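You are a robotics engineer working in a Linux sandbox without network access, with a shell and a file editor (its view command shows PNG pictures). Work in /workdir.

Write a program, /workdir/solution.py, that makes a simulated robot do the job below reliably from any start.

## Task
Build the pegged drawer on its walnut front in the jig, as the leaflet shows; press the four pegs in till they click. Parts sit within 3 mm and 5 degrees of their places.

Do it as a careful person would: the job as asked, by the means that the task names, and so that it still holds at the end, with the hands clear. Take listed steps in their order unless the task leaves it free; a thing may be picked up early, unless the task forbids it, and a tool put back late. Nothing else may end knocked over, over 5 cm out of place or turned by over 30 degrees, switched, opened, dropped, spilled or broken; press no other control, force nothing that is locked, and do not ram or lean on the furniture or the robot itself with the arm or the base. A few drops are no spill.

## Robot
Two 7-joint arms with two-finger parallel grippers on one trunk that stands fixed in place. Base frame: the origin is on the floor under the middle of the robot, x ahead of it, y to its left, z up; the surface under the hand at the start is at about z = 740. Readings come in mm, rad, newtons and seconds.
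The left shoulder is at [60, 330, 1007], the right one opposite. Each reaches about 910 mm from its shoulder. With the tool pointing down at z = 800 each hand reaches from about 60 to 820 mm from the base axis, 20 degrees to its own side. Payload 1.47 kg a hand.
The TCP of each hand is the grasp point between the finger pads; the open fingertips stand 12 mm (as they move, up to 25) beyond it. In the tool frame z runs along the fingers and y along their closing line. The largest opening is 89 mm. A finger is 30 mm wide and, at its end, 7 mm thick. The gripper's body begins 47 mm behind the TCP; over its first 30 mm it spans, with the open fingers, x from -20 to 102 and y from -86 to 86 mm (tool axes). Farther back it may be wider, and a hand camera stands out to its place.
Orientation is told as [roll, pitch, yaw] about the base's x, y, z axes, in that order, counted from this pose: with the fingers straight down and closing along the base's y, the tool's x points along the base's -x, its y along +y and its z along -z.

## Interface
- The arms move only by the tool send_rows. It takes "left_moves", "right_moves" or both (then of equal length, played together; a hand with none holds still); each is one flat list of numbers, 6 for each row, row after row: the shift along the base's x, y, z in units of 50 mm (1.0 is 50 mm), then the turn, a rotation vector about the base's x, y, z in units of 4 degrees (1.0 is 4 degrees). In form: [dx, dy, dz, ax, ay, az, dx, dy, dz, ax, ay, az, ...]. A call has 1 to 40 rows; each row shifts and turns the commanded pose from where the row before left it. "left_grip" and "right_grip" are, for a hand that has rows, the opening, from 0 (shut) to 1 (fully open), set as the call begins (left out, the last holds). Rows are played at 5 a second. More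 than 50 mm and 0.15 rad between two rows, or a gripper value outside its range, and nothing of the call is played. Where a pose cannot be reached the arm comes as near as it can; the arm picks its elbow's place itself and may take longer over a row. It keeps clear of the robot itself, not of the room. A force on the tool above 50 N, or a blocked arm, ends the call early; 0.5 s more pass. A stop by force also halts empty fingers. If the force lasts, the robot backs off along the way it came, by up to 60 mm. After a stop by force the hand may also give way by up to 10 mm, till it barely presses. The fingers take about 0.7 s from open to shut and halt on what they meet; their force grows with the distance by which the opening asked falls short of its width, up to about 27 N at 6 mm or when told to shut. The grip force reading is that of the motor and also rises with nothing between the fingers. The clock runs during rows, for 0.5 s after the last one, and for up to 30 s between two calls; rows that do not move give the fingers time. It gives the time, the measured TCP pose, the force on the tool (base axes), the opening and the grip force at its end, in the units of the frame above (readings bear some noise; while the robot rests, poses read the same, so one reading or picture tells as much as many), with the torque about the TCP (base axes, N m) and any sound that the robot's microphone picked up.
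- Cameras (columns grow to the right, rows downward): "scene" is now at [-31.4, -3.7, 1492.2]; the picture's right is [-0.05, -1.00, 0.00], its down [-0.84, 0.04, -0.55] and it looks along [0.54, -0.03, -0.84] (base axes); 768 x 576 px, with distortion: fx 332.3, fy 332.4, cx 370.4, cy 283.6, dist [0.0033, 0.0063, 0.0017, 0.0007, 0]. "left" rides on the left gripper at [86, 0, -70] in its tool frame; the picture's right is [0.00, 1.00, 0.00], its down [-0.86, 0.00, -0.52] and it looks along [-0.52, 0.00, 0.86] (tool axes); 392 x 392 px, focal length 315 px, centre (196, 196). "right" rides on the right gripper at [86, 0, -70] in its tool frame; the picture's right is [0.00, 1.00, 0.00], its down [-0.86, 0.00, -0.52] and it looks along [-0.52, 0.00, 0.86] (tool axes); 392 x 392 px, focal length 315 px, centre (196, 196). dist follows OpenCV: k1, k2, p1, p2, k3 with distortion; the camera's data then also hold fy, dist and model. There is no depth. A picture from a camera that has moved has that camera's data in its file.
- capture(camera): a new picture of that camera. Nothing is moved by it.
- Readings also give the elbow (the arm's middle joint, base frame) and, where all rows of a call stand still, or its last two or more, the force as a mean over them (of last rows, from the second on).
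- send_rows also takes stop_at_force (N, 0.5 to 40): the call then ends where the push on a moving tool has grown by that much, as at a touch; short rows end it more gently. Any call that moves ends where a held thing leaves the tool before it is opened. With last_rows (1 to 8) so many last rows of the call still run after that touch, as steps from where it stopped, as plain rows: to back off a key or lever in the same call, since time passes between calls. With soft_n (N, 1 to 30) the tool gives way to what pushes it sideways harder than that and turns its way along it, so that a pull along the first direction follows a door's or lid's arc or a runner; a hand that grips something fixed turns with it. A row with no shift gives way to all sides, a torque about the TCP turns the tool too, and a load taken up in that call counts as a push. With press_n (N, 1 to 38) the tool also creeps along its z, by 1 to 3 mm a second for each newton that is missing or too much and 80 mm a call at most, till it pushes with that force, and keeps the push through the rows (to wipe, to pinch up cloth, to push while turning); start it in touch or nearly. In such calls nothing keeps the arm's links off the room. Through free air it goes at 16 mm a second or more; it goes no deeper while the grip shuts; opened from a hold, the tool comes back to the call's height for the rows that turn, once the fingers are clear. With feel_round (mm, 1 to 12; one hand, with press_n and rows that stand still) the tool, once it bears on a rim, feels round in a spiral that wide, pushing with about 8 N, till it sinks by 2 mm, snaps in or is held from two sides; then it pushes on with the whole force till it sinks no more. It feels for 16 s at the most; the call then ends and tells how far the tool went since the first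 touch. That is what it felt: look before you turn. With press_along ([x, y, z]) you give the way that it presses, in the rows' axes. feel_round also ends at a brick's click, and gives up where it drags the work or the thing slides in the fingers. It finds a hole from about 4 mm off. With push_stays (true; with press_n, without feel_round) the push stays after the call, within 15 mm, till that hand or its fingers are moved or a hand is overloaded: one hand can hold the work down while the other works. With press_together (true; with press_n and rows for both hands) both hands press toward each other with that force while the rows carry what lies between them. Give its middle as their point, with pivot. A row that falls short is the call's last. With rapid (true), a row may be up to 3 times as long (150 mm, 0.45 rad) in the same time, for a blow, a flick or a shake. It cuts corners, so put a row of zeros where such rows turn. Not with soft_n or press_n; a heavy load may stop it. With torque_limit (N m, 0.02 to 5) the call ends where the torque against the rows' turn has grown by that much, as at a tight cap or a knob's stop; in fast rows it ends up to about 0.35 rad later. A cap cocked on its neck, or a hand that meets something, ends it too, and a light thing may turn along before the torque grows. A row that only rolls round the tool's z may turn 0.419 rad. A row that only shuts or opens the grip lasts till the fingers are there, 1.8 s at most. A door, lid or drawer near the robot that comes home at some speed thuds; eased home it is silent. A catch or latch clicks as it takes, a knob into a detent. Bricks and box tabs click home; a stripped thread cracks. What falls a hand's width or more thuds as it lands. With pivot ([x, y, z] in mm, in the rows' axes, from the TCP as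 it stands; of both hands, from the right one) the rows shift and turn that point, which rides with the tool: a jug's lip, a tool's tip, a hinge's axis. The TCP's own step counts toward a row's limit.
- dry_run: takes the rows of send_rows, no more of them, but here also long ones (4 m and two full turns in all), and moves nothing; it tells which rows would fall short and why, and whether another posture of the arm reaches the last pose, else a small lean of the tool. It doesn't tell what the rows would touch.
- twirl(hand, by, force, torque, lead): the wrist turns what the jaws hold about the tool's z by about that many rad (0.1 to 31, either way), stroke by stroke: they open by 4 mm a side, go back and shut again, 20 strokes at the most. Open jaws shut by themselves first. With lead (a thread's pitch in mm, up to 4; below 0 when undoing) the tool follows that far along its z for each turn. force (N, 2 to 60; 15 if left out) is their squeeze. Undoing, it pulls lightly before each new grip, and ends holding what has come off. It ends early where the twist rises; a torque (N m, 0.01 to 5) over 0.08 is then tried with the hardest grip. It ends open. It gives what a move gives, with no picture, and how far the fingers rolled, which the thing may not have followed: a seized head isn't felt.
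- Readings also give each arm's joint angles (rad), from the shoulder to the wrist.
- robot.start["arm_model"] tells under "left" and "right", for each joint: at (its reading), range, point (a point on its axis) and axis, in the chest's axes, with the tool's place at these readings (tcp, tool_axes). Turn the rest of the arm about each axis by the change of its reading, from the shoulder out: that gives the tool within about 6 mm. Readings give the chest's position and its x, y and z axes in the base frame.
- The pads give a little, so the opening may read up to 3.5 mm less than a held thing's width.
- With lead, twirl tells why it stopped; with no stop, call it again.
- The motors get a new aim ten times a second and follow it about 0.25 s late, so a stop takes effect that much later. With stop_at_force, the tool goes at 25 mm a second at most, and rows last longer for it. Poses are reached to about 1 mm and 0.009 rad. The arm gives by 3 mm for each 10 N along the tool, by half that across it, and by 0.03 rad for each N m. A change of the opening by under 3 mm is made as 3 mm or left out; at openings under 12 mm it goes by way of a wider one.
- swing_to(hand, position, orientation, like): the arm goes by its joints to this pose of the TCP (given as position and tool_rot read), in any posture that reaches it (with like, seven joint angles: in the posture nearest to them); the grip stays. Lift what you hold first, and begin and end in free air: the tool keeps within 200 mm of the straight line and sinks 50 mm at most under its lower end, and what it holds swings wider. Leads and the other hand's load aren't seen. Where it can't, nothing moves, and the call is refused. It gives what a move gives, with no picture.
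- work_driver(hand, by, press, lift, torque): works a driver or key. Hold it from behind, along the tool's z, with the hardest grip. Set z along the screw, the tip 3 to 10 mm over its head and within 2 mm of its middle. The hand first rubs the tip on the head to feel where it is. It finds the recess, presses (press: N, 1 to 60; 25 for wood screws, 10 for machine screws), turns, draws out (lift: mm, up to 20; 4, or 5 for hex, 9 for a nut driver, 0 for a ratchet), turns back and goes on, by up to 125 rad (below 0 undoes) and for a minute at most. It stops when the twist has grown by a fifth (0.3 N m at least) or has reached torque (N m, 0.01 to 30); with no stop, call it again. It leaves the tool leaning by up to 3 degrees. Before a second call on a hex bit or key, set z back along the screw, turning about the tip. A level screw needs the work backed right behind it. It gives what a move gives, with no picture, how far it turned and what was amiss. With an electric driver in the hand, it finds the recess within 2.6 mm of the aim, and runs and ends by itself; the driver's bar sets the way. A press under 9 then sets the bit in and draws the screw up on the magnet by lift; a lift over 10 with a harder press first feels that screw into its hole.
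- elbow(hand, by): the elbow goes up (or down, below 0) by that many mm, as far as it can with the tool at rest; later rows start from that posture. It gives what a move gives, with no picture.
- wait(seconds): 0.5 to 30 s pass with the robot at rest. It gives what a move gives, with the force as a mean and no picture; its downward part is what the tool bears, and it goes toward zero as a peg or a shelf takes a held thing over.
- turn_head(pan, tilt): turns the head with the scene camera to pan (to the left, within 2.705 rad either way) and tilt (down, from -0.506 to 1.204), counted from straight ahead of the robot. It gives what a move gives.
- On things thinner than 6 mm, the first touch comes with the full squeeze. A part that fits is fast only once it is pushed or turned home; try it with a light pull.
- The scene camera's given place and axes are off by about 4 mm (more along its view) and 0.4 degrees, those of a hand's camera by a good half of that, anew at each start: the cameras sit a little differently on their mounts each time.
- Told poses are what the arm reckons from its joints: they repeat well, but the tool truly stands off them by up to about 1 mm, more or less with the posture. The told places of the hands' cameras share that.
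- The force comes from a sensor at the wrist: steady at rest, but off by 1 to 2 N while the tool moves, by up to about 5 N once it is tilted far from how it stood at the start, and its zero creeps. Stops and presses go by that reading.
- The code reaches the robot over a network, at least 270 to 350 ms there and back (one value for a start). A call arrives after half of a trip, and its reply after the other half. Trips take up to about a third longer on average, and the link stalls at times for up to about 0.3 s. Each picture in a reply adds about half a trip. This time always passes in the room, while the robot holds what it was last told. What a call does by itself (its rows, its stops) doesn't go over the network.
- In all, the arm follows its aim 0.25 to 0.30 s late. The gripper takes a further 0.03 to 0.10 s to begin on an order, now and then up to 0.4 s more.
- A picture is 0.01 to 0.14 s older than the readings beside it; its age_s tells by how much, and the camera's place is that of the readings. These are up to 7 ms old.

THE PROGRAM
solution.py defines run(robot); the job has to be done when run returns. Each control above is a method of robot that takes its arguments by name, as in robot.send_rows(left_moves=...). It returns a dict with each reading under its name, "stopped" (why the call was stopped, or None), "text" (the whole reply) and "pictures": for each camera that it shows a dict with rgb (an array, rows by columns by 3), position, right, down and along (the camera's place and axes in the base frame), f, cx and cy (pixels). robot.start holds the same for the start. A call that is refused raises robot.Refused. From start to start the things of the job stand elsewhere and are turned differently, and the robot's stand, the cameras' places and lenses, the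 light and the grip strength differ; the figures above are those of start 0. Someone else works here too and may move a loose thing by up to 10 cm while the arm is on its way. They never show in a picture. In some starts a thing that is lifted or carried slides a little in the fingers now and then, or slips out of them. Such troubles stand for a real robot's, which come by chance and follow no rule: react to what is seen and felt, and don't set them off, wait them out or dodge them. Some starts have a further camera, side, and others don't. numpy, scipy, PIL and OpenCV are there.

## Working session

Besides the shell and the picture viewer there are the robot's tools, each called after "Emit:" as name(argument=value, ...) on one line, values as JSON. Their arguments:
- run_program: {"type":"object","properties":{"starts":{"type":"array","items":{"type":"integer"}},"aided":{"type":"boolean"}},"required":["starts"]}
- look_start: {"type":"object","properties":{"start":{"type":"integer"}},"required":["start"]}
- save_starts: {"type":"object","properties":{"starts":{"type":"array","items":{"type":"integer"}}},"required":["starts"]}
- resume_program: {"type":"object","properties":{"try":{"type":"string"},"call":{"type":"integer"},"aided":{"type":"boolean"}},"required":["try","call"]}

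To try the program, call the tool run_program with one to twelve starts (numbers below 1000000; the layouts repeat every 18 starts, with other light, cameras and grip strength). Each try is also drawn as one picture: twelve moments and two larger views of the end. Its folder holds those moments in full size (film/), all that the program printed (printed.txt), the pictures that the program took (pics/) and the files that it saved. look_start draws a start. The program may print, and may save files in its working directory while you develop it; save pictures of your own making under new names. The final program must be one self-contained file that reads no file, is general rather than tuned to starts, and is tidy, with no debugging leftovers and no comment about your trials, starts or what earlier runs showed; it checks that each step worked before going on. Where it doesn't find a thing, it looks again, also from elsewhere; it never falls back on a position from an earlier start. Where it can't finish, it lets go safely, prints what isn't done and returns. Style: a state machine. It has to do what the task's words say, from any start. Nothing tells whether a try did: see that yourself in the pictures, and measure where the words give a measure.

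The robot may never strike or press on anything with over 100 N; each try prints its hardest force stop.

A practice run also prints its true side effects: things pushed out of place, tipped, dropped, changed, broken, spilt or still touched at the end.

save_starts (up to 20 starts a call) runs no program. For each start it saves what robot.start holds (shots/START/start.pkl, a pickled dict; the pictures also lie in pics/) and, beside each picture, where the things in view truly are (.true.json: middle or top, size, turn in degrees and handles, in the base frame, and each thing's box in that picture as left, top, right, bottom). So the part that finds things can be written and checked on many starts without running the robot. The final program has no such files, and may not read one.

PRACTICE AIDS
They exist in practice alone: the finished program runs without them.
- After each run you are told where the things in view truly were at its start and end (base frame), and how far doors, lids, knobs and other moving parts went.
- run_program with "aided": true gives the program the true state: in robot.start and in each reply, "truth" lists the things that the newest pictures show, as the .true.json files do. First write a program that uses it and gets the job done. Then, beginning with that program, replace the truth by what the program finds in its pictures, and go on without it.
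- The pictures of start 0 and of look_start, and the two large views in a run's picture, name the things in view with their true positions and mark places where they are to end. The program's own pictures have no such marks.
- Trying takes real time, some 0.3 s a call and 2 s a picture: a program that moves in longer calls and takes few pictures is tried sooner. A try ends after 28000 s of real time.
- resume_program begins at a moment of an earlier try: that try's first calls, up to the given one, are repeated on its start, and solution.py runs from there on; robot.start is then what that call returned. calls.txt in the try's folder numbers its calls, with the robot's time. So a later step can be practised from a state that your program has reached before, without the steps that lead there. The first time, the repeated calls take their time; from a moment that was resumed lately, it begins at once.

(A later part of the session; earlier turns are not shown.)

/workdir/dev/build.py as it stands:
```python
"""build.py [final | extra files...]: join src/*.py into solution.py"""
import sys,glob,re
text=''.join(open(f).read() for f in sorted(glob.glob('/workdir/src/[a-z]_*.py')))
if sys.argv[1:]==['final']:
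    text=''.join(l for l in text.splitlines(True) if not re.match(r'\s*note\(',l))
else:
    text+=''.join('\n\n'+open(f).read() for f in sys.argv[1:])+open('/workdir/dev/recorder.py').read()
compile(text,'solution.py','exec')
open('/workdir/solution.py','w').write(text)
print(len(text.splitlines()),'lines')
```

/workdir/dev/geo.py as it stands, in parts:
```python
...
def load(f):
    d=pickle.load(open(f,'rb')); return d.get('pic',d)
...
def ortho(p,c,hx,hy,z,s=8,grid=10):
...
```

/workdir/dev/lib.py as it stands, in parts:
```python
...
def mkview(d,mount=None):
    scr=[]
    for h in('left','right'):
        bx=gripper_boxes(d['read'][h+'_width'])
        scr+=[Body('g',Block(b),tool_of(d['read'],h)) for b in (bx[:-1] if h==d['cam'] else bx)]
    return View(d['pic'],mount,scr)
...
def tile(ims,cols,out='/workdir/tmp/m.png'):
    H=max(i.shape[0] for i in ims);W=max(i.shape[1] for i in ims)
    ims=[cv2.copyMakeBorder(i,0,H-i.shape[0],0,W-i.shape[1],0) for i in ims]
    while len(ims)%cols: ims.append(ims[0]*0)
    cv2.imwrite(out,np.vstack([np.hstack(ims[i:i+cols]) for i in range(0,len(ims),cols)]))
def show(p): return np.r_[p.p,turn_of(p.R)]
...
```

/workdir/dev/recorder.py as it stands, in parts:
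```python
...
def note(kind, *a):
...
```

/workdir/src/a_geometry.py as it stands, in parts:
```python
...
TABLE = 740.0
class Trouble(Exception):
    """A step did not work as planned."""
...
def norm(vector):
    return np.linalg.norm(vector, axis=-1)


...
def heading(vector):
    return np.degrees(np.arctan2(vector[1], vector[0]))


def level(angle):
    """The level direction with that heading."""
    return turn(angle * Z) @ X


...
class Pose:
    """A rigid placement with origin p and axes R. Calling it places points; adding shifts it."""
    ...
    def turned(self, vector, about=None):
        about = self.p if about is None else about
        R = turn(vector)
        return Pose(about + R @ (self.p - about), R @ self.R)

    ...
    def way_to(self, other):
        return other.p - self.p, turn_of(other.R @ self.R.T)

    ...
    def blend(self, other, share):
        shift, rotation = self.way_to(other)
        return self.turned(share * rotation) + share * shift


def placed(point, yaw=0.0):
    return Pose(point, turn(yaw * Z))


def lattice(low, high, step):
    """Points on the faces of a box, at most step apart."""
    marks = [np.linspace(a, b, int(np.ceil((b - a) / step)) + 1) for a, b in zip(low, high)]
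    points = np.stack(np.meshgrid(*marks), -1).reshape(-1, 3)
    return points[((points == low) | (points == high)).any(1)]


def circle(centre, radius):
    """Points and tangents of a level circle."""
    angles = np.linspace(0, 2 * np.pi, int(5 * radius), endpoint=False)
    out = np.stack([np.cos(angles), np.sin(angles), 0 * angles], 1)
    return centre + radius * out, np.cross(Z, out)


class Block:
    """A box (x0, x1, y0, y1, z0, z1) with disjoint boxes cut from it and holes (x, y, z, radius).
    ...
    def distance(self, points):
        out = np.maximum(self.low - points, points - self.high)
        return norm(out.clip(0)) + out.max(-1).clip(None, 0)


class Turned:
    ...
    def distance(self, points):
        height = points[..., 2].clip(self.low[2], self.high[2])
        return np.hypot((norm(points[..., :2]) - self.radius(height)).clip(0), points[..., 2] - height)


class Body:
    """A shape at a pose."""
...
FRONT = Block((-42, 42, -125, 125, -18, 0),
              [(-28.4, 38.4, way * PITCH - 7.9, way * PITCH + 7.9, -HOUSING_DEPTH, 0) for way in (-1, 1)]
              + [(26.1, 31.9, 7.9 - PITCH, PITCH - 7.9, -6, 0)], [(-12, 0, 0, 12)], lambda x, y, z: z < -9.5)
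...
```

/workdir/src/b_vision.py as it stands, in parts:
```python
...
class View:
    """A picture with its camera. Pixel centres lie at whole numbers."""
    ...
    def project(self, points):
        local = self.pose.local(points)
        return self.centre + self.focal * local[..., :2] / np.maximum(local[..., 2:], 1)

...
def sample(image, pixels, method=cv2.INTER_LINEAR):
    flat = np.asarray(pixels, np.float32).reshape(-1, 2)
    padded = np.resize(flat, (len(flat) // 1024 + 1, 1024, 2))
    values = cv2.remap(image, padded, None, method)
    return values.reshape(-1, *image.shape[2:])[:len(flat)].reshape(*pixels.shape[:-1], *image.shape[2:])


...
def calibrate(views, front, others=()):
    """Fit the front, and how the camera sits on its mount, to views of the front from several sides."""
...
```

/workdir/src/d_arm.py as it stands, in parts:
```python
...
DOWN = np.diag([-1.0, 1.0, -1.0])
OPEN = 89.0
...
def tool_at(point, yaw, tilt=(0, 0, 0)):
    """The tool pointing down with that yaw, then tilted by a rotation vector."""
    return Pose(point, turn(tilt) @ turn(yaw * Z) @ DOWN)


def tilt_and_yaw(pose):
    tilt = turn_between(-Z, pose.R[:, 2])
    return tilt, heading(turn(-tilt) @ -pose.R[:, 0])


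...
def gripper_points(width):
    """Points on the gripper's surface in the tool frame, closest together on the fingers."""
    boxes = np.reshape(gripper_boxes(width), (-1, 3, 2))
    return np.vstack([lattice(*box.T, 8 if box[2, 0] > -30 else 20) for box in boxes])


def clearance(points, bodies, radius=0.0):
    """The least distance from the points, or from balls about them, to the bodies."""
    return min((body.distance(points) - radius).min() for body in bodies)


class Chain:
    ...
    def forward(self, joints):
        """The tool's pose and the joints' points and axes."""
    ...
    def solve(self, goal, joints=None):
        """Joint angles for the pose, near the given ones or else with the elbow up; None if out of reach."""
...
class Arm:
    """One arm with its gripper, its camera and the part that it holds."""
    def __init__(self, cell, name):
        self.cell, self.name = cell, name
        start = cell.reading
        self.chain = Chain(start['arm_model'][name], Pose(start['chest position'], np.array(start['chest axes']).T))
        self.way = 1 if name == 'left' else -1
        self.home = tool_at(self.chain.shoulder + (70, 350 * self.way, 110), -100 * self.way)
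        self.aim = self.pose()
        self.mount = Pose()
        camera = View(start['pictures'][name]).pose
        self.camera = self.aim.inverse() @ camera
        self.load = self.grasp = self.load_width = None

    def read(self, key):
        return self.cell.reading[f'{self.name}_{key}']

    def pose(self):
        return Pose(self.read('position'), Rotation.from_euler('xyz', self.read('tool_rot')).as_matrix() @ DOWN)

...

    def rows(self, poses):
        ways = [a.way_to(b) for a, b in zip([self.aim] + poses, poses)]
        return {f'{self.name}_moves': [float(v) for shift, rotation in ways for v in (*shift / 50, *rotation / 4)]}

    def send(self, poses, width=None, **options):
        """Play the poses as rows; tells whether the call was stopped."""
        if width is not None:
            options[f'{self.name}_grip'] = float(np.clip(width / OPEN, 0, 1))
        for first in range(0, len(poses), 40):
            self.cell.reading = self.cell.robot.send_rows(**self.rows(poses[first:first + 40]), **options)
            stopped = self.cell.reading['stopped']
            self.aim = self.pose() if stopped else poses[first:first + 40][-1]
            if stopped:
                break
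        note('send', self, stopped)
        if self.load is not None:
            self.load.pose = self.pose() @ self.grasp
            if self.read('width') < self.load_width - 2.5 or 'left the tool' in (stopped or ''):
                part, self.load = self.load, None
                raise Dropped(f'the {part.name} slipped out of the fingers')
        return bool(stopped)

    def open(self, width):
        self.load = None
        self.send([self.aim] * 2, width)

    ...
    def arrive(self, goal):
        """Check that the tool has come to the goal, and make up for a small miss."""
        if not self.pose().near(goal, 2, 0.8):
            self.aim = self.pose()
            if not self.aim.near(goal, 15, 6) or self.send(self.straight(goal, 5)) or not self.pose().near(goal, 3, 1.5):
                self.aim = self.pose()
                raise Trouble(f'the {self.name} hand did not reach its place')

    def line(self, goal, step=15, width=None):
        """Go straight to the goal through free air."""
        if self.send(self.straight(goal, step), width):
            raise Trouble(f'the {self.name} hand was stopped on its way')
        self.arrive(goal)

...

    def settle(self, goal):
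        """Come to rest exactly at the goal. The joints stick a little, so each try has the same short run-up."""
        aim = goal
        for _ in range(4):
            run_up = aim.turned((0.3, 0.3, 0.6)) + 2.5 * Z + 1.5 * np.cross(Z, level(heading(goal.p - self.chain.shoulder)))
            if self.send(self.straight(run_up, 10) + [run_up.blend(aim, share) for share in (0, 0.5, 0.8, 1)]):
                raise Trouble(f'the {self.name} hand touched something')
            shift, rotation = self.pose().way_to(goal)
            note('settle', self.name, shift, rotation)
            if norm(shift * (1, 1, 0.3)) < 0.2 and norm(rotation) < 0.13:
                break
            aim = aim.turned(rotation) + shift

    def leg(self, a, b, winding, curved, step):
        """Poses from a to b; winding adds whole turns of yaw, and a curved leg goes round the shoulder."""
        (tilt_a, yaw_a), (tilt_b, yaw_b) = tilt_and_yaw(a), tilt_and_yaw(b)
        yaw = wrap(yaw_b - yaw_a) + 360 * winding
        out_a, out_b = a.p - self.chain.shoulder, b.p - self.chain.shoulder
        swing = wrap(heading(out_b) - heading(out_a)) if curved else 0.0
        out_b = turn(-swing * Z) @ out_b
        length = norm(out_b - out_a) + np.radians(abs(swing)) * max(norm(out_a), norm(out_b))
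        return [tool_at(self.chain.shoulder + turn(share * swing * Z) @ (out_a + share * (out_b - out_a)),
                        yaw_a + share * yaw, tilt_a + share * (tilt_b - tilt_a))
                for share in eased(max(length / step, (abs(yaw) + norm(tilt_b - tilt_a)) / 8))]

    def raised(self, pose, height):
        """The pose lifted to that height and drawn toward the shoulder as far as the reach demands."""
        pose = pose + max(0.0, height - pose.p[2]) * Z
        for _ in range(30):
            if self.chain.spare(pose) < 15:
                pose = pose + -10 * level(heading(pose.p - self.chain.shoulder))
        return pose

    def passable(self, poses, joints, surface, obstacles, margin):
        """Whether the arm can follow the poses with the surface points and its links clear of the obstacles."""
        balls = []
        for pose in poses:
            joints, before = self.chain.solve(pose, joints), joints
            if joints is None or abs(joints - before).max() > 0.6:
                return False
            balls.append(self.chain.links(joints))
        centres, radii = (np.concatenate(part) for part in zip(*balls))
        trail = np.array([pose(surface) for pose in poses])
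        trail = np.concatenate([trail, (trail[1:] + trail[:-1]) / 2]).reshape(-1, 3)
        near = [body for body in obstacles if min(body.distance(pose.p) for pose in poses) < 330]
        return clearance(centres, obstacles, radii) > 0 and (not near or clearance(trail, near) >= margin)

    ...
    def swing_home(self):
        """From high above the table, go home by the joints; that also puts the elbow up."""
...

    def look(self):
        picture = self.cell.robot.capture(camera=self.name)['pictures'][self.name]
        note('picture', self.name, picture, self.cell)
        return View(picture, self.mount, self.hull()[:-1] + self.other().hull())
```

```bash
cd /workdir && cut -c1-230 runs/012_start0/log.txt | head -50; echo; cut -c1-260 runs/012_start10/log.txt | tail -5; tail -2 runs/012_start10/calls.txt | cut -c1-400
```

```text
  swing l t=4.0 p=[ 130.2  680.3 1117. ] tilt=[-0.1  0.1] yaw=-100.0 F=[0.2, 0.0, -0.2] w=88.8 q=[-1.3 -0.4 -0.   2.  -0.   1.5  0. ]  
  swing r t=7.8 p=[ 129.  -680.1 1116.9] tilt=[0.2 0. ] yaw=99.7 F=[0.0, 0.2, 0.0] w=88.8 q=[-1.3 -0.4 -0.   2.  -0.   1.5  0. ]  
  pic 0 scene t=9
  send l t=17.7 p=[488.  -57.3 935.4] tilt=[-17.1 -18.6] yaw=137.8 F=[0.1, -0.2, 0.2] w=88.8 q=[-1.1 -0.6  1.8  2.1  1.   0.7 -0.7]  
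  pic 1 left t=18
  send l t=24.0 p=[437.1 -99.2 889.6] tilt=[ 0. -0.] yaw=47.8 F=[0.0, -0.1, 0.0] w=88.8 q=[-1.5 -0.6  2.2  1.7  0.6  1.1 -1.8]  
  pic 2 left t=24
  send l t=28.7 p=[394.8 -18.3 871.6] tilt=[-10.1 -11.2] yaw=-12.3 F=[0.2, -0.8, 0.1] w=88.8 q=[-1.2 -0.1  2.   2.4  0.1  0.5 -2.6]  
  pic 3 left t=29
  send l t=41.4 p=[484.5  30.6 878.3] tilt=[-16.7 -18.8] yaw=-132.2 F=[-0.3, -0.3, 0.1] w=88.8 q=[-1.1 -0.6  1.7  2.3  1.2  0.6  0.6]  
  pic 4 left t=41
no view left 180
  send l t=51.6 p=[403.6  18.1 823.7] tilt=[-60.6 -66.5] yaw=137.7 F=[-0.1, -0.9, 0.1] w=88.8 q=[-1.2 -1.7  2.3  2.6  0.7 -1.5  1.3]  
settle left [0.45 0.9  0.58] [-0.   -0.01  0.17]
  send l t=53.5 p=[403.6  18.9 824.7] tilt=[-60.1 -67. ] yaw=138.1 F=[0.0, -0.8, -0.2] w=88.8 q=[-1.2 -1.7  2.3  2.6  0.7 -1.5  1.3]  
settle left [ 0.45  0.1  -0.42] [-0.    0.01 -0.24]
  send l t=55.3 p=[404.5  19.1 823.9] tilt=[-60.7 -66.5] yaw=137.6 F=[-0.4, -0.8, -0.1] w=88.8 q=[-1.2 -1.7  2.3  2.6  0.7 -1.6  1.3]  
settle left [-0.45 -0.1   0.38] [0.   0.01 0.23]
  send l t=57.2 p=[403.6  18.7 824.5] tilt=[-60.2 -66.9] yaw=138.1 F=[0.0, -0.9, -0.1] w=88.8 q=[-1.2 -1.7  2.3  2.6  0.7 -1.5  1.3]  
settle left [ 0.45  0.3  -0.22] [ 0.01 -0.04 -0.18]
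-- 
  send l t=59.0 p=[403.8  17.8 824. ] tilt=[-60.4 -66.7] yaw=137.9 F=[-0.2, -0.7, -0.1] w=88.8 q=[-1.2 -1.7  2.3  2.6  0.7 -1.5  1.3]  
settle left [0.65 1.2  0.28] [-0.    0.01 -0.01]
  send l t=60.9 p=[403.9  19.2 824. ] tilt=[-60.5 -66.7] yaw=137.8 F=[-0.2, -0.8, 0.1] w=88.8 q=[-1.2 -1.7  2.3  2.6  0.7 -1.6  1.3]  
settle left [ 0.55 -0.2   0.28] [-0.    0.01  0.05]
  send l t=62.8 p=[405.1  18.8 824.2] tilt=[-60.4 -66.6] yaw=137.9 F=[-0.3, -0.6, -0.1] w=88.8 q=[-1.2 -1.7  2.3  2.6  0.7 -1.6  1.3]  
settle left [-0.65  0.2   0.08] [ 0.04 -0.1   0.05]
  send l t=64.6 p=[404.6  19.6 824.5] tilt=[-60.5 -67. ] yaw=137.7 F=[-0.1, -0.8, 0.1] w=88.8 q=[-1.2 -1.7  2.3  2.6  0.7 -1.6  1.3]  
settle left [-0.15 -0.6  -0.22] [ 0.01  0.33 -0.06]
-- 
  send l t=66.5 p=[403.6  18.5 823.9] tilt=[-60.4 -66.7] yaw=137.9 F=[-0.1, -0.6, -0.4] w=88.8 q=[-1.2 -1.7  2.3  2.6  0.7 -1.5  1.3]  
settle left [0.85 0.9  0.38] [-0.    0.01 -0.01]
  send l t=68.3 p=[404.8  19.6 824.6] tilt=[-60.5 -66.6] yaw=137.7 F=[-0.1, -0.5, -0.1] w=88.8 q=[-1.2 -1.7  2.3  2.6  0.7 -1.6  1.3]  
settle left [-0.35 -0.2  -0.32] [-0.    0.01  0.1 ]
  send l t=70.2 p=[404.6  19.4 824.5] tilt=[-60.5 -66.7] yaw=137.8 F=[-0.3, -0.9, 0.0] w=88.8 q=[-1.2 -1.7  2.3  2.6  0.7 -1.6  1.3]  
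settle left [-0.15  0.   -0.22] [-0.    0.01  0.05]
-- 
  send l t=72.1 p=[406.5  15.7 818.9] tilt=[-60.4 -66.7] yaw=137.9 F=[-0.2, -0.7, -0.3] w=88.8 q=[-1.2 -1.7  2.3  2.6  0.7 -1.5  1.3]  
settle left [0.55 1.3  0.38] [-0.    0.01 -0.01]
  send l t=73.9 p=[407.5  16.9 819.2] tilt=[-60.5 -66.7] yaw=137.8 F=[-0.2, -0.8, -0.1] w=88.8 q=[-1.3 -1.7  2.3  2.6  0.7 -1.5  1.3]  
settle left [-0.45  0.1   0.08] [-0.    0.01  0.05]
  send l t=75.8 p=[406.7  17.5 819.2] tilt=[-60.3 -66.8] yaw=137.9 F=[-0.2, -0.7, -0.3] w=88.8 q=[-1.3 -1.7  2.3  2.6  0.7 -1.5  1.3]  
settle left [ 0.35 -0.5   0.08] [ 0.    0.01 -0.06]
  send l t=77.6 p=[406.5  16.4 819.4] tilt=[-60.3 -66.8] yaw=137.9 F=[0.0, -0.7, -0.5] w=88.8 q=[-1.2 -1.7  2.3  2.6  0.7 -1.5  1.3]  
settle left [ 0.55  0.6  -0.12] [ 0.    0.01 -0.06]
-- 

  send l t=28.5 p=[347.3 -11.4 869.7] tilt=[-10.8 -10.5] yaw=-15.9 F=[0.0, -0.2, 0.0] w=88.7 q=[-0.4 -0.2  1.3  2.5  0.4  0.5 -2.8]  
  pic 3 left t=28
no view left 270
no view left 180
  send l t=40.2 p=[357.5  17.5 835.1] tilt=[-71.4 -42.9] yaw=102.4 F=[0.2, 0.2, 0.1] w=88.7 q=[ 2.2 -1.9 -2.2  2.9 -0.5 -1.  -2.1] stopped in row 39 (left hand): the arm was blocked (forearm on something outside); the com 
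13 28.8 s capture
14 40.2 s send_rows
```

```bash
cd /workdir && cat > dev/x_settle.py <<'EOF'
class Cell:
    def __init__(self, robot):
        self.robot, self.reading = robot, robot.start
        self.things = [Body('table', Block((-1000, 2000, -1500, 1500, 600, TABLE)), Pose())]
        self.arms = []
        self.arms += [Arm(self, 'left'), Arm(self, 'right')]
    def bodies(self): return self.things
def run(robot):
    c = Cell(robot); a = c.arms[1]
    c.arms[0].swing_home()
    a.home = tool_at((480, -50, 1060), -90); a.swing_home()
    g0 = tool_at((480, -50, 950), -90); a.line(g0)
    rng = np.random.default_rng(0)
    rad = level(heading(g0.p - a.chain.shoulder)); tan = np.cross(Z, rad)
    def err(g):
        s, r = a.pose().way_to(g); return np.r_[s @ rad, s @ tan, s[2], r]
    def test(name, f):
        E = []
        for i in range(6):
            g = g0 + rng.normal(0, 0.5, 3); f(g); e = err(g)
            a.send([g] * 5); E.append(np.r_[e, err(g)])
        E = np.array(E); note(name, '\n  mean', E.mean(0), '\n  std ', E.std(0))
    test('direct', lambda g: a.send([g]))
    test('drop5', lambda g: a.send([g + 5 * Z] * 3 + [g]))
    test('diag4', lambda g: a.send([g.turned((1, 1, 2)) + 4 * Z + 4 * tan] * 3 + [g]))
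    test('diag10', lambda g: a.send([g.turned((2, 2, 4)) + 10 * Z + 10 * tan] * 3 + [g]))
    def slow(g):
        u = g.turned((1, 1, 2)) + 4 * Z + 4 * tan; a.send([u] * 2 + [u.blend(g, k / 10) for k in range(1, 11)])
    test('slow4', slow)
    def spiral(g): a.send([g + r * level(k * 90) for k, r in enumerate(np.linspace(2, 0, 12))])
    test('spiral', spiral)
    for d, nm in ((tan, 'tan'), (rad, 'rad'), (Z, 'z')):
        out = []
        for k in list(range(16)) + list(range(16, -1, -1)):
            a.send([g0 + 0.2 * k * d]); out.append((a.pose().p - g0.p) @ d)
        note(nm, np.round(out, 1).tolist())
    out = []
    for k in list(range(12)) + list(range(12, -1, -1)):
        a.send([g0.turned(0.1 * k * Z)]); out.append(g0.way_to(a.pose())[1][2])
    note('yaw', np.round(out, 2).tolist())
    out = []
    for k in range(14):
        a.send([g0 + (-1.5 * k) * Z]); out.append(err(g0 + (-1.5 * k) * Z))
    note('descent\n', np.array(out).T)
EOF
python3 dev/build.py dev/x_settle.py
```

```text
852 lines
```

Emit:
run_program(starts=[0], aided=true)

```text
start 0: the program ran to its end; ended at 299 s after 213 calls; force stops 0; side effects: none; picture: runs/013_start0/film.png
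truly, at the start (base frame, mm): left maple side middle [515.0, 265.0, 832.0], turned -90.0 degrees; right maple side middle [515.0, 195.0, 831.0], turned -90.0 degrees; housed maple back middle [328.0, -257.0, 748.0], turned -65.0 degrees; sliding plywood bottom middle [528.0, -360.0, 835.0], turned -90.0 degrees; button peg middle [381.0, 371.0, 745.0], turned 164.0 degrees; button peg middle [380.0, 248.0, 763.0], turned -90.0 degrees; button peg middle [380.0, 212.0, 763.0], turned -90.0 degrees; button peg middle [380.0, 176.0, 763.0], turned -90.0 degrees; grooved drawer front middle [480.0, -50.0, 761.0], turned -90.0 degrees
truly, at the end (base frame, mm): left maple side middle [515.0, 265.0, 832.0], turned -90.0 degrees; right maple side middle [515.0, 195.0, 831.0], turned -90.0 degrees; housed maple back middle [328.0, -257.0, 748.0], turned -65.0 degrees; sliding plywood bottom middle [528.0, -360.0, 835.0], turned -90.0 degrees; button peg middle [381.0, 371.0, 745.0], turned 164.0 degrees; button peg middle [380.0, 248.0, 763.0], turned -90.0 degrees; button peg middle [380.0, 212.0, 763.0], turned -90.0 degrees; button peg middle [380.0, 176.0, 763.0], turned -90.0 degrees; grooved drawer front middle [480.0, -50.0, 761.0], turned -90.0 degrees; leaflet middle [756.0, 98.0, 873.0], turned -76.0 degrees
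cpu 1 s, 0 pictures, 213 moves
```

```bash
cd /workdir && grep -v "^  s[ew]" $(ls -d runs/*_start0 | tail -1)/log.txt
```

```text
direct 
  mean [ 0.03  0.13  0.46 -0.   -0.11  0.13  0.    0.09  0.46 -0.   -0.11  0.15] 
  std  [0.19 0.38 0.33 0.   0.   0.21 0.2  0.36 0.33 0.   0.   0.22]
drop5 
  mean [ 0.07  0.27  0.49 -0.   -0.11  0.3  -0.    0.28  0.21 -0.   -0.11  0.3 ] 
  std  [0.34 0.27 0.32 0.   0.   0.   0.23 0.28 0.14 0.   0.   0.  ]
diag4 
  mean [-0.18 -0.1   0.13  0.06  0.13  0.09 -0.45  0.01  0.03  0.03  0.14  0.1 ] 
  std  [0.33 0.44 0.16 0.12 0.03 0.14 0.15 0.23 0.14 0.14 0.03 0.13]
diag10 
  mean [ 0.04 -0.27  0.2  -0.11  0.15 -0.03  0.1  -0.21  0.16 -0.11  0.17 -0.08] 
  std  [0.09 0.22 0.28 0.13 0.08 0.11 0.14 0.18 0.22 0.14 0.07 0.1 ]
slow4 
  mean [ 0.01 -1.48  0.06  0.04  0.09 -0.05  0.06 -1.5   0.03  0.04  0.09 -0.05] 
  std  [0.28 0.89 0.31 0.05 0.14 0.21 0.24 0.75 0.22 0.05 0.14 0.17]
spiral 
  mean [ 0.02 -2.54  0.31  0.11 -0.11 -0.12  0.02 -2.5   0.31  0.11 -0.11 -0.1 ] 
  std  [0.35 0.23 0.23 0.   0.   0.04 0.36 0.18 0.22 0.   0.   0.  ]
tan [2.4, 2.1, 2.9, 3.4, 3.3, 3.3, 3.3, 4.3, 4.2, 4.2, 4.2, 4.2, 5.8, 5.7, 5.7, 5.7, 5.7, 5.7, 5.7, 5.7, 5.7, 5.7, 4.0, 4.2, 4.2, 4.2, 4.2, 4.2, 3.4, 3.6, 3.6, 3.6, 2.6]
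rad [0.6, 0.6, 0.6, 0.6, 0.6, 1.4, 1.3, 1.3, 1.3, 1.3, 2.7, 2.7, 2.9, 2.8, 2.8, 2.8, 3.6, 3.5, 3.6, 2.5, 2.6, 2.6, 2.6, 2.6, 1.1, 1.1, 1.1, 1.1, 1.1, 0.3, 0.4, 0.4, 0.4]
z [0.1, 0.1, 0.1, 0.1, 0.1, 0.1, 1.4, 1.3, 1.3, 1.3, 1.3, 2.5, 2.4, 2.4, 2.4, 2.4, 3.1, 3.0, 3.0, 2.0, 2.1, 2.1, 2.1, 2.1, 1.1, 1.2, 1.2, 1.2, 1.2, 0.0, 0.1, 0.1, 0.1]
yaw [0.1, 0.1, 0.1, 0.1, 0.1, 0.1, 0.62, 0.62, 0.62, 0.62, 0.62, 1.13, 1.13, 1.13, 1.13, 0.62, 0.62, 0.62, 0.62, 0.62, 0.1, 0.1, 0.1, 0.1, 0.1]
descent
 [[-0.66  0.17  0.14  0.58  0.06  0.25  0.11  0.08  0.33  0.08 -0.17 -0.05  0.11  0.08]
 [-2.44 -3.   -3.22 -2.19 -2.8  -2.33 -2.36 -2.22 -2.39 -2.22 -2.41 -2.25 -2.   -2.22]
 [-0.1   0.8  -0.2   0.4   0.    0.8   0.1  -0.1   0.5  -0.2   0.5  -0.2   0.9   0.  ]
 [ 0.11  0.11  0.11  0.11  0.11  0.11  0.11  0.11  0.11  0.11  0.11  0.11  0.11  0.11]
 [-0.11 -0.11 -0.11 -0.11 -0.11 -0.11 -0.11 -0.11 -0.11 -0.11 -0.11 -0.11 -0.11 -0.11]
 [-0.1  -0.1  -0.1  -0.1  -0.22 -0.1  -0.1  -0.1  -0.1  -0.1  -0.1  -0.1  -0.1  -0.1 ]]
```

```bash
cd /workdir && python3 - <<'EOF'
s=open('src/d_arm.py').read()
a=s.index("    def rows(self"); b=s.index("        note('send'")
s=s[:a]+'''    def rows(self, poses):
        """The rows that lead along the poses, rounded as the robot rounds them, and the pose at their end."""
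        aim, rows = self.aim, []
        for pose in poses:
            shift, rotation = aim.way_to(pose)
            shift, rotation = np.round(shift, 1), np.degrees(np.round(np.radians(rotation), 3))
            rows += [float(value) for value in (*shift / 50, *rotation / 4)]
            aim = aim.turned(rotation) + shift
        return {f'{self.name}_moves': rows}, aim

    def send(self, poses, width=None, **options):
        """Play the poses as rows; tells whether the call was stopped."""
        if width is not None:
            options[f'{self.name}_grip'] = float(np.clip(width / OPEN, 0, 1))
        for first in range(0, len(poses), 40):
            rows, end = self.rows(poses[first:first + 40])
            self.cell.reading = self.cell.robot.send_rows(**rows, **options)
            stopped = self.cell.reading['stopped']
            self.aim = self.pose() if stopped else end
            if stopped:
                break
'''+s[b:]
a=s.index("    def settle(self"); b=s.index("    def leg(self")
s=s[:a]+s[b:]
a=s.index("    def passable(self"); b=s.index("    def look(self")
s=s[:a]+'''    def clear(self, postures, poses, surface, obstacles, margin):
        """Whether the links, and the surface points that ride with the tool, keep clear of the obstacles."""
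        centres, radii = (np.concatenate(part) for part in zip(*map(self.chain.links, postures)))
        trail = np.array([pose(surface) for pose in poses])
        trail = np.concatenate([trail, (trail[1:] + trail[:-1]) / 2]).reshape(-1, 3)
        near = [body for body in obstacles if min(body.distance(pose.p) for pose in poses) < 330]
        return clearance(centres, obstacles, radii) > 0 and (not near or clearance(trail, near) >= margin)

    def passable(self, poses, joints, surface, obstacles, margin):
        """Whether the arm can follow the poses from that posture and touches nothing on the way."""
        postures = [joints]
        for pose in poses:
            postures.append(self.chain.solve(pose, postures[-1]))
            if postures[-1] is None or abs(postures[-1] - postures[-2]).max() > 0.6:
                return False
        return self.clear(postures, poses, surface, obstacles, margin)

    def surface(self, width=None):
        """Points on the gripper and on what it holds, in the tool frame."""
        points = gripper_points(self.read('width') if width is None else width)
        if self.load is None:
            return points
        return np.vstack([points, self.grasp(lattice(self.load.shape.low, self.load.shape.high, 12))])

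    def routes(self, start, joints, goal, surface):
        """Paths from start to goal that keep clear of everything, the shortest first."""
        obstacles = self.obstacles()
        margin = min(10.0, *(clearance(pose(surface), obstacles) - 1.5 for pose in (start, goal)))
        step = 40 if self.load is None else 22
        top = max(start.p[2], goal.p[2])
        heights = [0, top, top + 40] + [height for height in (980, 1040, 1100, 1170) if height > top + 60]
        for height, curved, winding in itertools.product(heights, (False, True), (0, 1, -1)):
            marks = [start, self.raised(start, height), self.raised(goal, height), goal] if height else [start, start, goal, goal]
            poses = [pose for k, (a, b) in enumerate(zip(marks, marks[1:])) if k == 1 or not a.near(b, 0.1, 0.1)
                     for pose in self.leg(a, b, winding * (k == 1), curved and k == 1, step)]
            if self.passable([start] + poses, joints, surface, obstacles, margin):
                yield poses

    def glide(self, goal, width=None):
        """Go to the goal by rows, along a clear path that the robot confirms to be in reach."""
        if not self.pose().near(self.aim, 2, 0.8):
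            self.aim = self.pose()
        for poses in itertools.islice(self.routes(self.aim, self.joints(), goal, self.surface(width)), 4):
            rows, _ = self.rows(poses[::-(len(poses) // 40 + 1)][::-1])
            if 'fall short' not in self.cell.robot.dry_run(**rows)['text']:
                if self.send(poses, width):
                    raise Trouble(f'the {self.name} hand was stopped on its way')
                return self.arrive(goal)
            note('dry run refused', self.name)
        raise Trouble(f'the {self.name} hand has no clear way')

    def aloft(self, pose):
        """A pose above the given one from which the arm can swing over everything on the table."""
        tilt, yaw = tilt_and_yaw(pose)
        return self.raised(tool_at(pose.p, yaw, tilt * min(1, 30 / max(norm(tilt), 1))), 1070)

    def swing(self, goal):
        """Go by the joints, high above the table, and end with the elbow up."""
        joints = self.chain.solve(goal)
        if joints is None:
            return False
        postures = np.linspace(self.joints(), joints, 30)
        if not self.clear(postures, [self.chain.forward(q)[0] for q in postures], self.surface(), self.obstacles(), 15):
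            return False
        try:
            self.cell.reading = self.cell.robot.swing_to(
                hand=self.name, position=goal.p.tolist(), like=joints.tolist(),
                orientation=Rotation.from_matrix(goal.R @ DOWN).as_euler('xyz').tolist())
        except self.cell.robot.Refused:
            return False
        self.aim = self.pose()
        note('swing', self, self.cell.reading['stopped'])
        return True

    def travel(self, goal, width=None):
        """Go to the goal by a clear way. Rows let the elbow wander, so an empty hand swings over long distances."""
        joints = self.chain.solve(goal)
        if joints is None:
            raise Trouble(f'the place is out of the {self.name} hand\\'s reach')
        if self.load is None and (abs(joints - self.joints()) > (0.45, 9, 0.45, 9, 1.2, 9, 2.2)).any():
            if self.pose().p[2] < 1060:
                self.glide(self.aloft(self.pose()))
            if not self.swing(self.aloft(goal)):
                note('no swing', self.name)
        if width is not None or not self.pose().near(goal, 2, 1):
            self.glide(goal, width)

    def park(self):
        self.travel(self.home)

'''+s[b:]
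s=s.replace("(70, 350 * self.way, 110), -100 * self.way)","(90, 380 * self.way, 100), -100 * self.way)")
open('src/d_arm.py','w').write(s)
EOF
cat > tmp/t3.py <<'EOF'
exec(open('/workdir/dev/lib.py').read())
ims=[]
for s in (1,4,5,6,8,11):
    d=pickle.load(open(f'runs/012_start{s}/pics.pkl','rb'))[0]
    v=View(d['pic'])
    xs=np.arange(950,150,-2.);ys=np.arange(700,-760,-2.)
    P=np.stack(np.broadcast_arrays(xs[:,None],ys[None],755),-1)
    ims.append(sample(v.image,v.project(P))[:,:,::-1].astype(np.uint8))
tile(ims,2)
EOF
python3 tmp/t3.py
```

```text
(no output)
```

View /workdir/tmp/m.png

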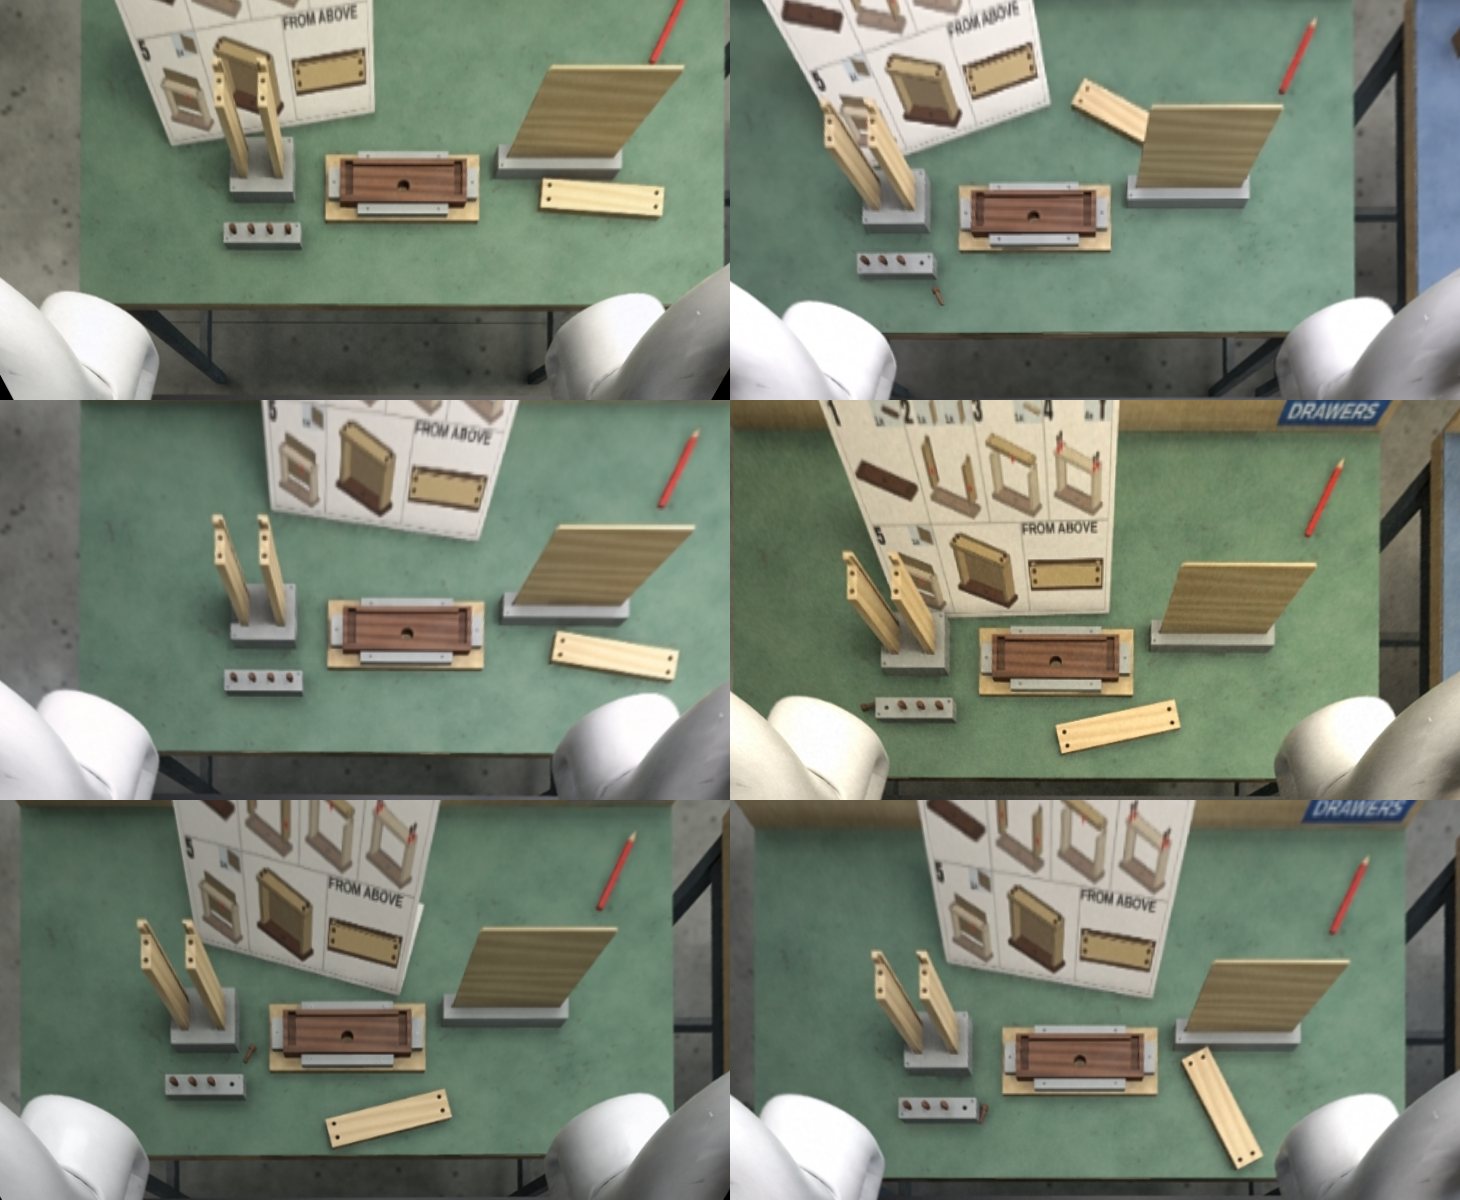

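```bash
cd /workdir && cat > tmp/t4.py <<'EOF'
exec(open('/workdir/dev/lib.py').read())
sys.path.insert(0,'/workdir/dev'); import geo
P=pickle.load(open('runs/011_start0/pics.pkl','rb'))
M={}
for h in('left','right'):
    V=[mkview(P[f'{h}_cal{i}']) for i in (0,1,2,3,4,6,7)]
    front=Body('front',FRONT,placed((480,-50,770),0)); M[h]=calibrate(V,front); print(show(front.pose),show(M[h]))
def pic(k):
    v=mkview(P[k],M[P[k]['cam']]); p=dict(P[k]['pic']); p.update(position=v.pose.p,right=v.pose.R[:,0],down=v.pose.R[:,1],along=v.pose.R[:,2]); return p
tile([geo.ortho(pic('sides1'),(515,230),70,80,770,4),geo.ortho(pic('rack0'),(380,230),40,90,764,4),geo.ortho(pic('bot1'),(528,-360),45,140,770,2.5),geo.ortho(pic('right_cal0'),(480,-50),85,170,752,2.1)],2)
EOF
python3 tmp/t4.py
```

```text
[477.49 -51.3  769.72   0.    -0.15  -0.42] [-2.42  2.98 -2.02  0.45  0.29  0.26]
[479.69 -50.47 769.86   0.04   0.03   0.04] [ 0.37 -2.49  1.47 -0.15 -0.16 -0.19]
```

View /workdir/tmp/m.png

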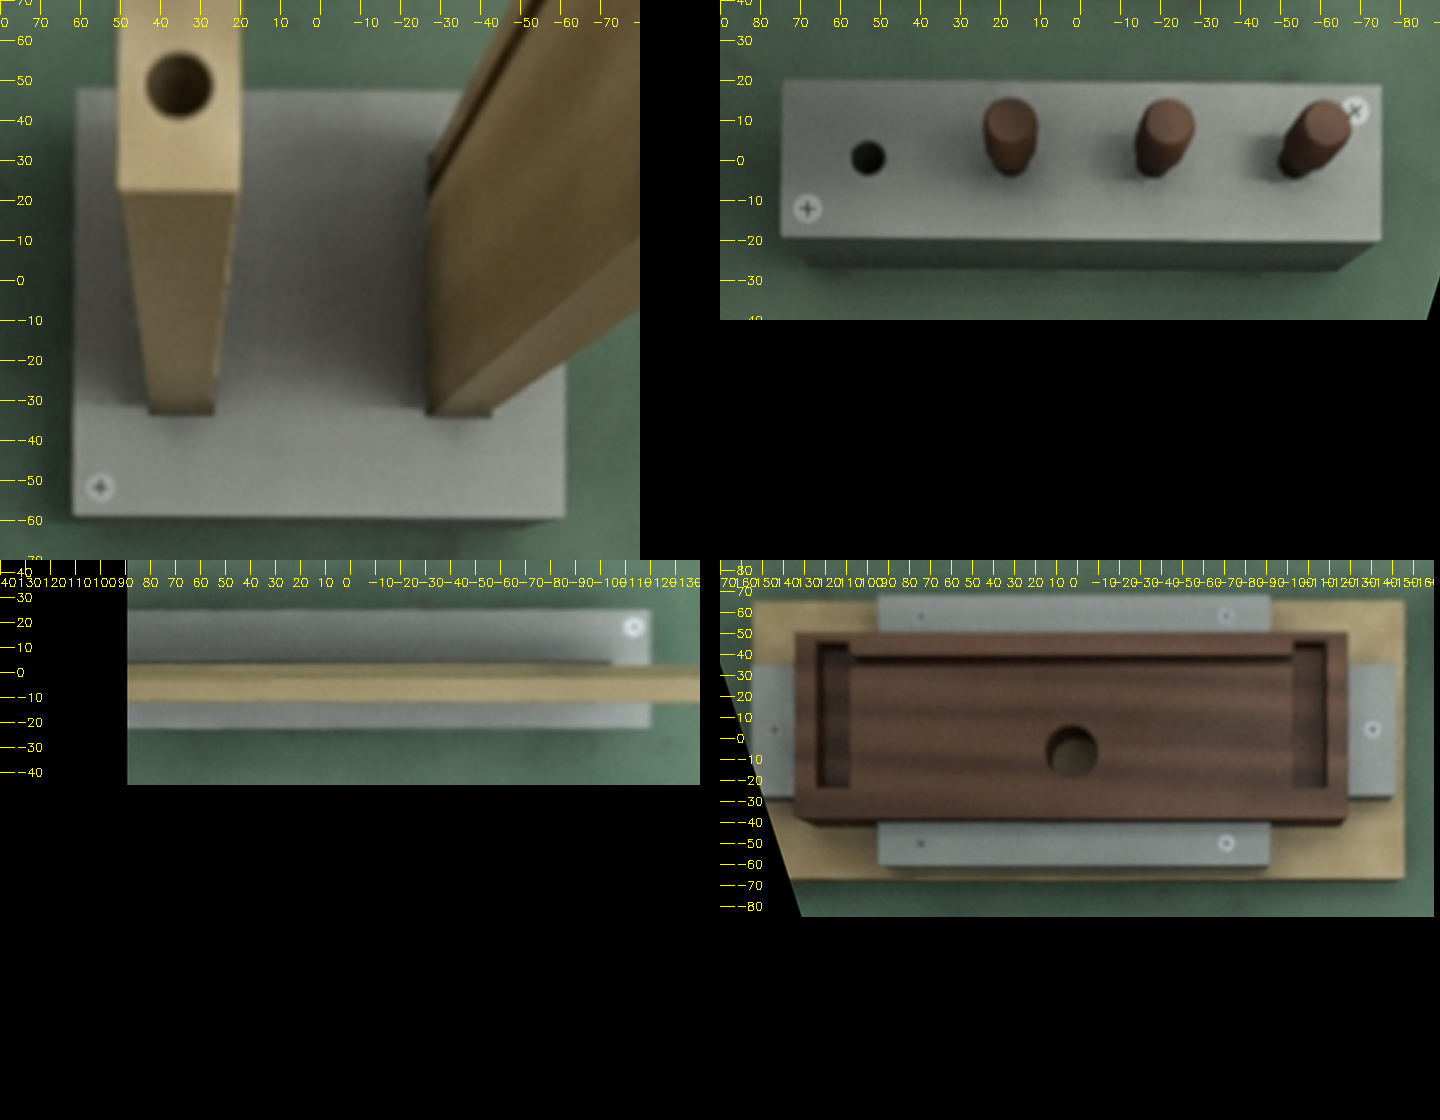

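```bash
cd /workdir && cat > dev/truth.py <<'EOF'
import re
FS={0:(480,-50),1:(580,-100),2:(580,-50),15:(580,-50),3:(430,0),7:(430,0),11:(430,0),17:(430,0),4:(530,100),5:(480,-100),6:(430,50),13:(430,50),8:(480,0),9:(480,0),10:(430,-50),12:(480,-50),16:(480,-50),14:(580,-200)}
EOF
cat > tmp/t5.py <<'EOF'
exec(open('/workdir/dev/lib.py').read()); exec(open('/workdir/dev/truth.py').read())
rows={}
LV=[]
for s in range(12):
    d=pickle.load(open(f'runs/012_start{s}/pics.pkl','rb'))[0]
    v=View(d['pic']); F=np.array([*FS[s],770.])
    L=np.log(cv2.GaussianBlur(v.image,(0,0),0.7)+4)
    def col(p):
        c=np.median(sample(L,v.project(np.array(p)+lattice((-3,-3,-.01),(3,3,.01),3))),0); return np.array([c[0]-c[1],c[2]-c[1],c[1]])
    g=np.stack(np.meshgrid(np.arange(350,700,10.),np.arange(-500,500,10.),740),-1).reshape(-1,3)
    c=np.median(sample(L,v.project(g)),0); t=np.array([c[0]-c[1],c[2]-c[1],c[1]])
    T={x['name']:x for x in d['truth']}
    pts=dict(walnut=F+(0,50,0),stand=F+(-12,280,0),standfront=F+(-24,280,-15),standin=F+(35,280,0),rack=F+(-114,280,-6),bottom=F+(45,-310,70),side=F+(35,237,70),back=np.array(T['housed maple back']['centre'])+(0,0,7),shade=F+(-72,0,-30),jig=F+(-54,125,-18))
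    if 'leaflet' in T:
        lf=placed(T['leaflet']['centre'],T['leaflet']['yaw']+90); pts['paper']=lf((-88,-120,-110)); LV.append((v,lf))
    rows.setdefault('table',[]).append(t)
    for k,p in pts.items(): rows.setdefault(k,[]).append(col(p)-t)
for k,r in rows.items(): r=np.array(r); print(k.ljust(11),np.median(r,0),r.min(0),r.max(0))
ims=[]
for v,lf in LV[:3]:
    im=cv2.resize(v.image[:,:,::-1].astype(np.uint8),None,fx=2,fy=2)
    for x in (-96,-20,0,20,96):
        for y in(-210,210):
            for z in (-133,132):
                if z<0 and abs(x)<90: continue
                cv2.circle(im,tuple((v.project(lf((x,y,z)))*2).astype(int).tolist()),2,(0,0,255),-1)
    c=v.project(lf.p)*2; ims.append(cv2.getRectSubPix(im,(480,400),tuple(map(float,c))))
tile(ims,3)
EOF
python3 tmp/t5.py
```

```text
table       [-0.11 -0.17  4.8 ] [-0.26 -0.28  4.55] [-0.03 -0.09  4.99]
walnut      [ 0.42 -0.05 -0.29] [ 0.35 -0.08 -0.36] [ 0.47 -0.03 -0.18]
stand       [0.09 0.14 0.21] [ 0.03  0.12 -0.07] [0.16 0.14 0.25]
standfront  [ 0.02  0.1  -0.64] [-0.09  0.03 -0.75] [0.14 0.14 0.04]
standin     [ 0.14  0.1  -0.38] [ 0.05  0.02 -0.6 ] [ 0.18  0.13 -0.31]
rack        [0.09 0.15 0.2 ] [ 0.02  0.12 -0.65] [0.18 0.16 0.25]
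bottom      [ 0.23 -0.15 -0.15] [ 0.16 -0.18 -0.2 ] [ 0.26 -0.14 -0.09]
side        [ 0.23 -0.1   0.32] [ 0.15 -0.13  0.05] [ 0.29 -0.07  0.37]
back        [ 0.22 -0.06  0.57] [ 0.16 -0.09  0.37] [ 0.29 -0.03  0.65]
shade       [-0.1  0.  -0.2] [-0.16 -0.07 -0.5 ] [ 0.11  0.02 -0.03]
jig         [ 0.24 -0.11  0.19] [ 0.19 -0.13  0.1 ] [ 0.29 -0.08  0.35]Traceback (most recent call last):
  File "/workdir/tmp/t5.py", line 28, in <module>
    tile(ims,3)
    ~~~~^^^^^^^
  File "<string>", line 25, in tile
ValueError: max() iterable argument is empty
```

View /workdir/tmp/m.png

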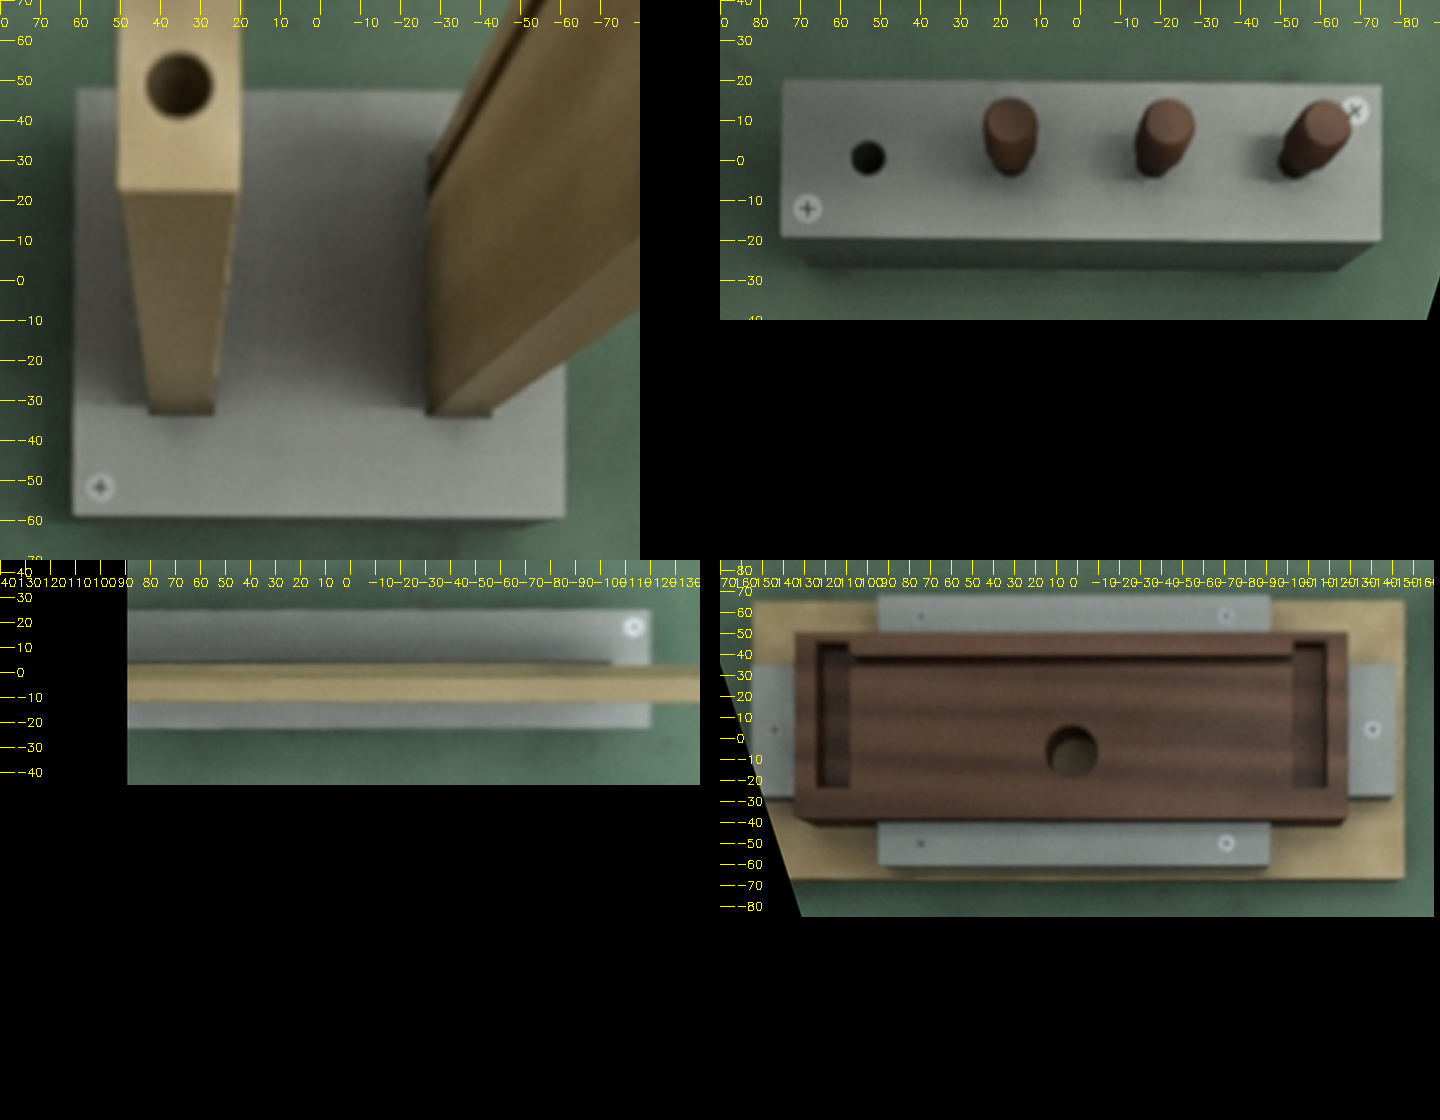

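```bash
cd /workdir && python3 - <<'EOF'
s=open('tmp/t5.py').read()
s=s.replace("c=np.median(sample(L,v.project(g)),0); t=","c=sample(L,v.project(g)); gr=2*c[:,1]-c[:,0]-c[:,2]; c=np.median(c[gr>0.75*np.percentile(gr,90)],0); t=")
s=s.replace("    if 'leaflet' in T:","    T.update({x['name']:x for x in json.load(open(glob.glob(f'shots/{s}/pics/*scene.true.json')[0])) if 'leaf' in x['name']})\n    if 'leaflet' in T:")
open('tmp/t5.py','w').write(s)
EOF
python3 tmp/t5.py || python3 -c "
import json,glob
T=json.load(open(glob.glob('/workdir/shots/1/pics/*scene.true.json')[0])); print(type(T), list(T)[:3] if isinstance(T,dict) else [t['name'] for t in T])"
```

```text
<class 'dict'> ['time_s', 'things']Traceback (most recent call last):
  File "/workdir/tmp/t5.py", line 14, in <module>
    T.update({x['name']:x for x in json.load(open(glob.glob(f'shots/{s}/pics/*scene.true.json')[0])) if 'leaf' in x['name']})
                                                                                                                  ~^^^^^^^^
TypeError: string indices must be integers, not 'str'
```

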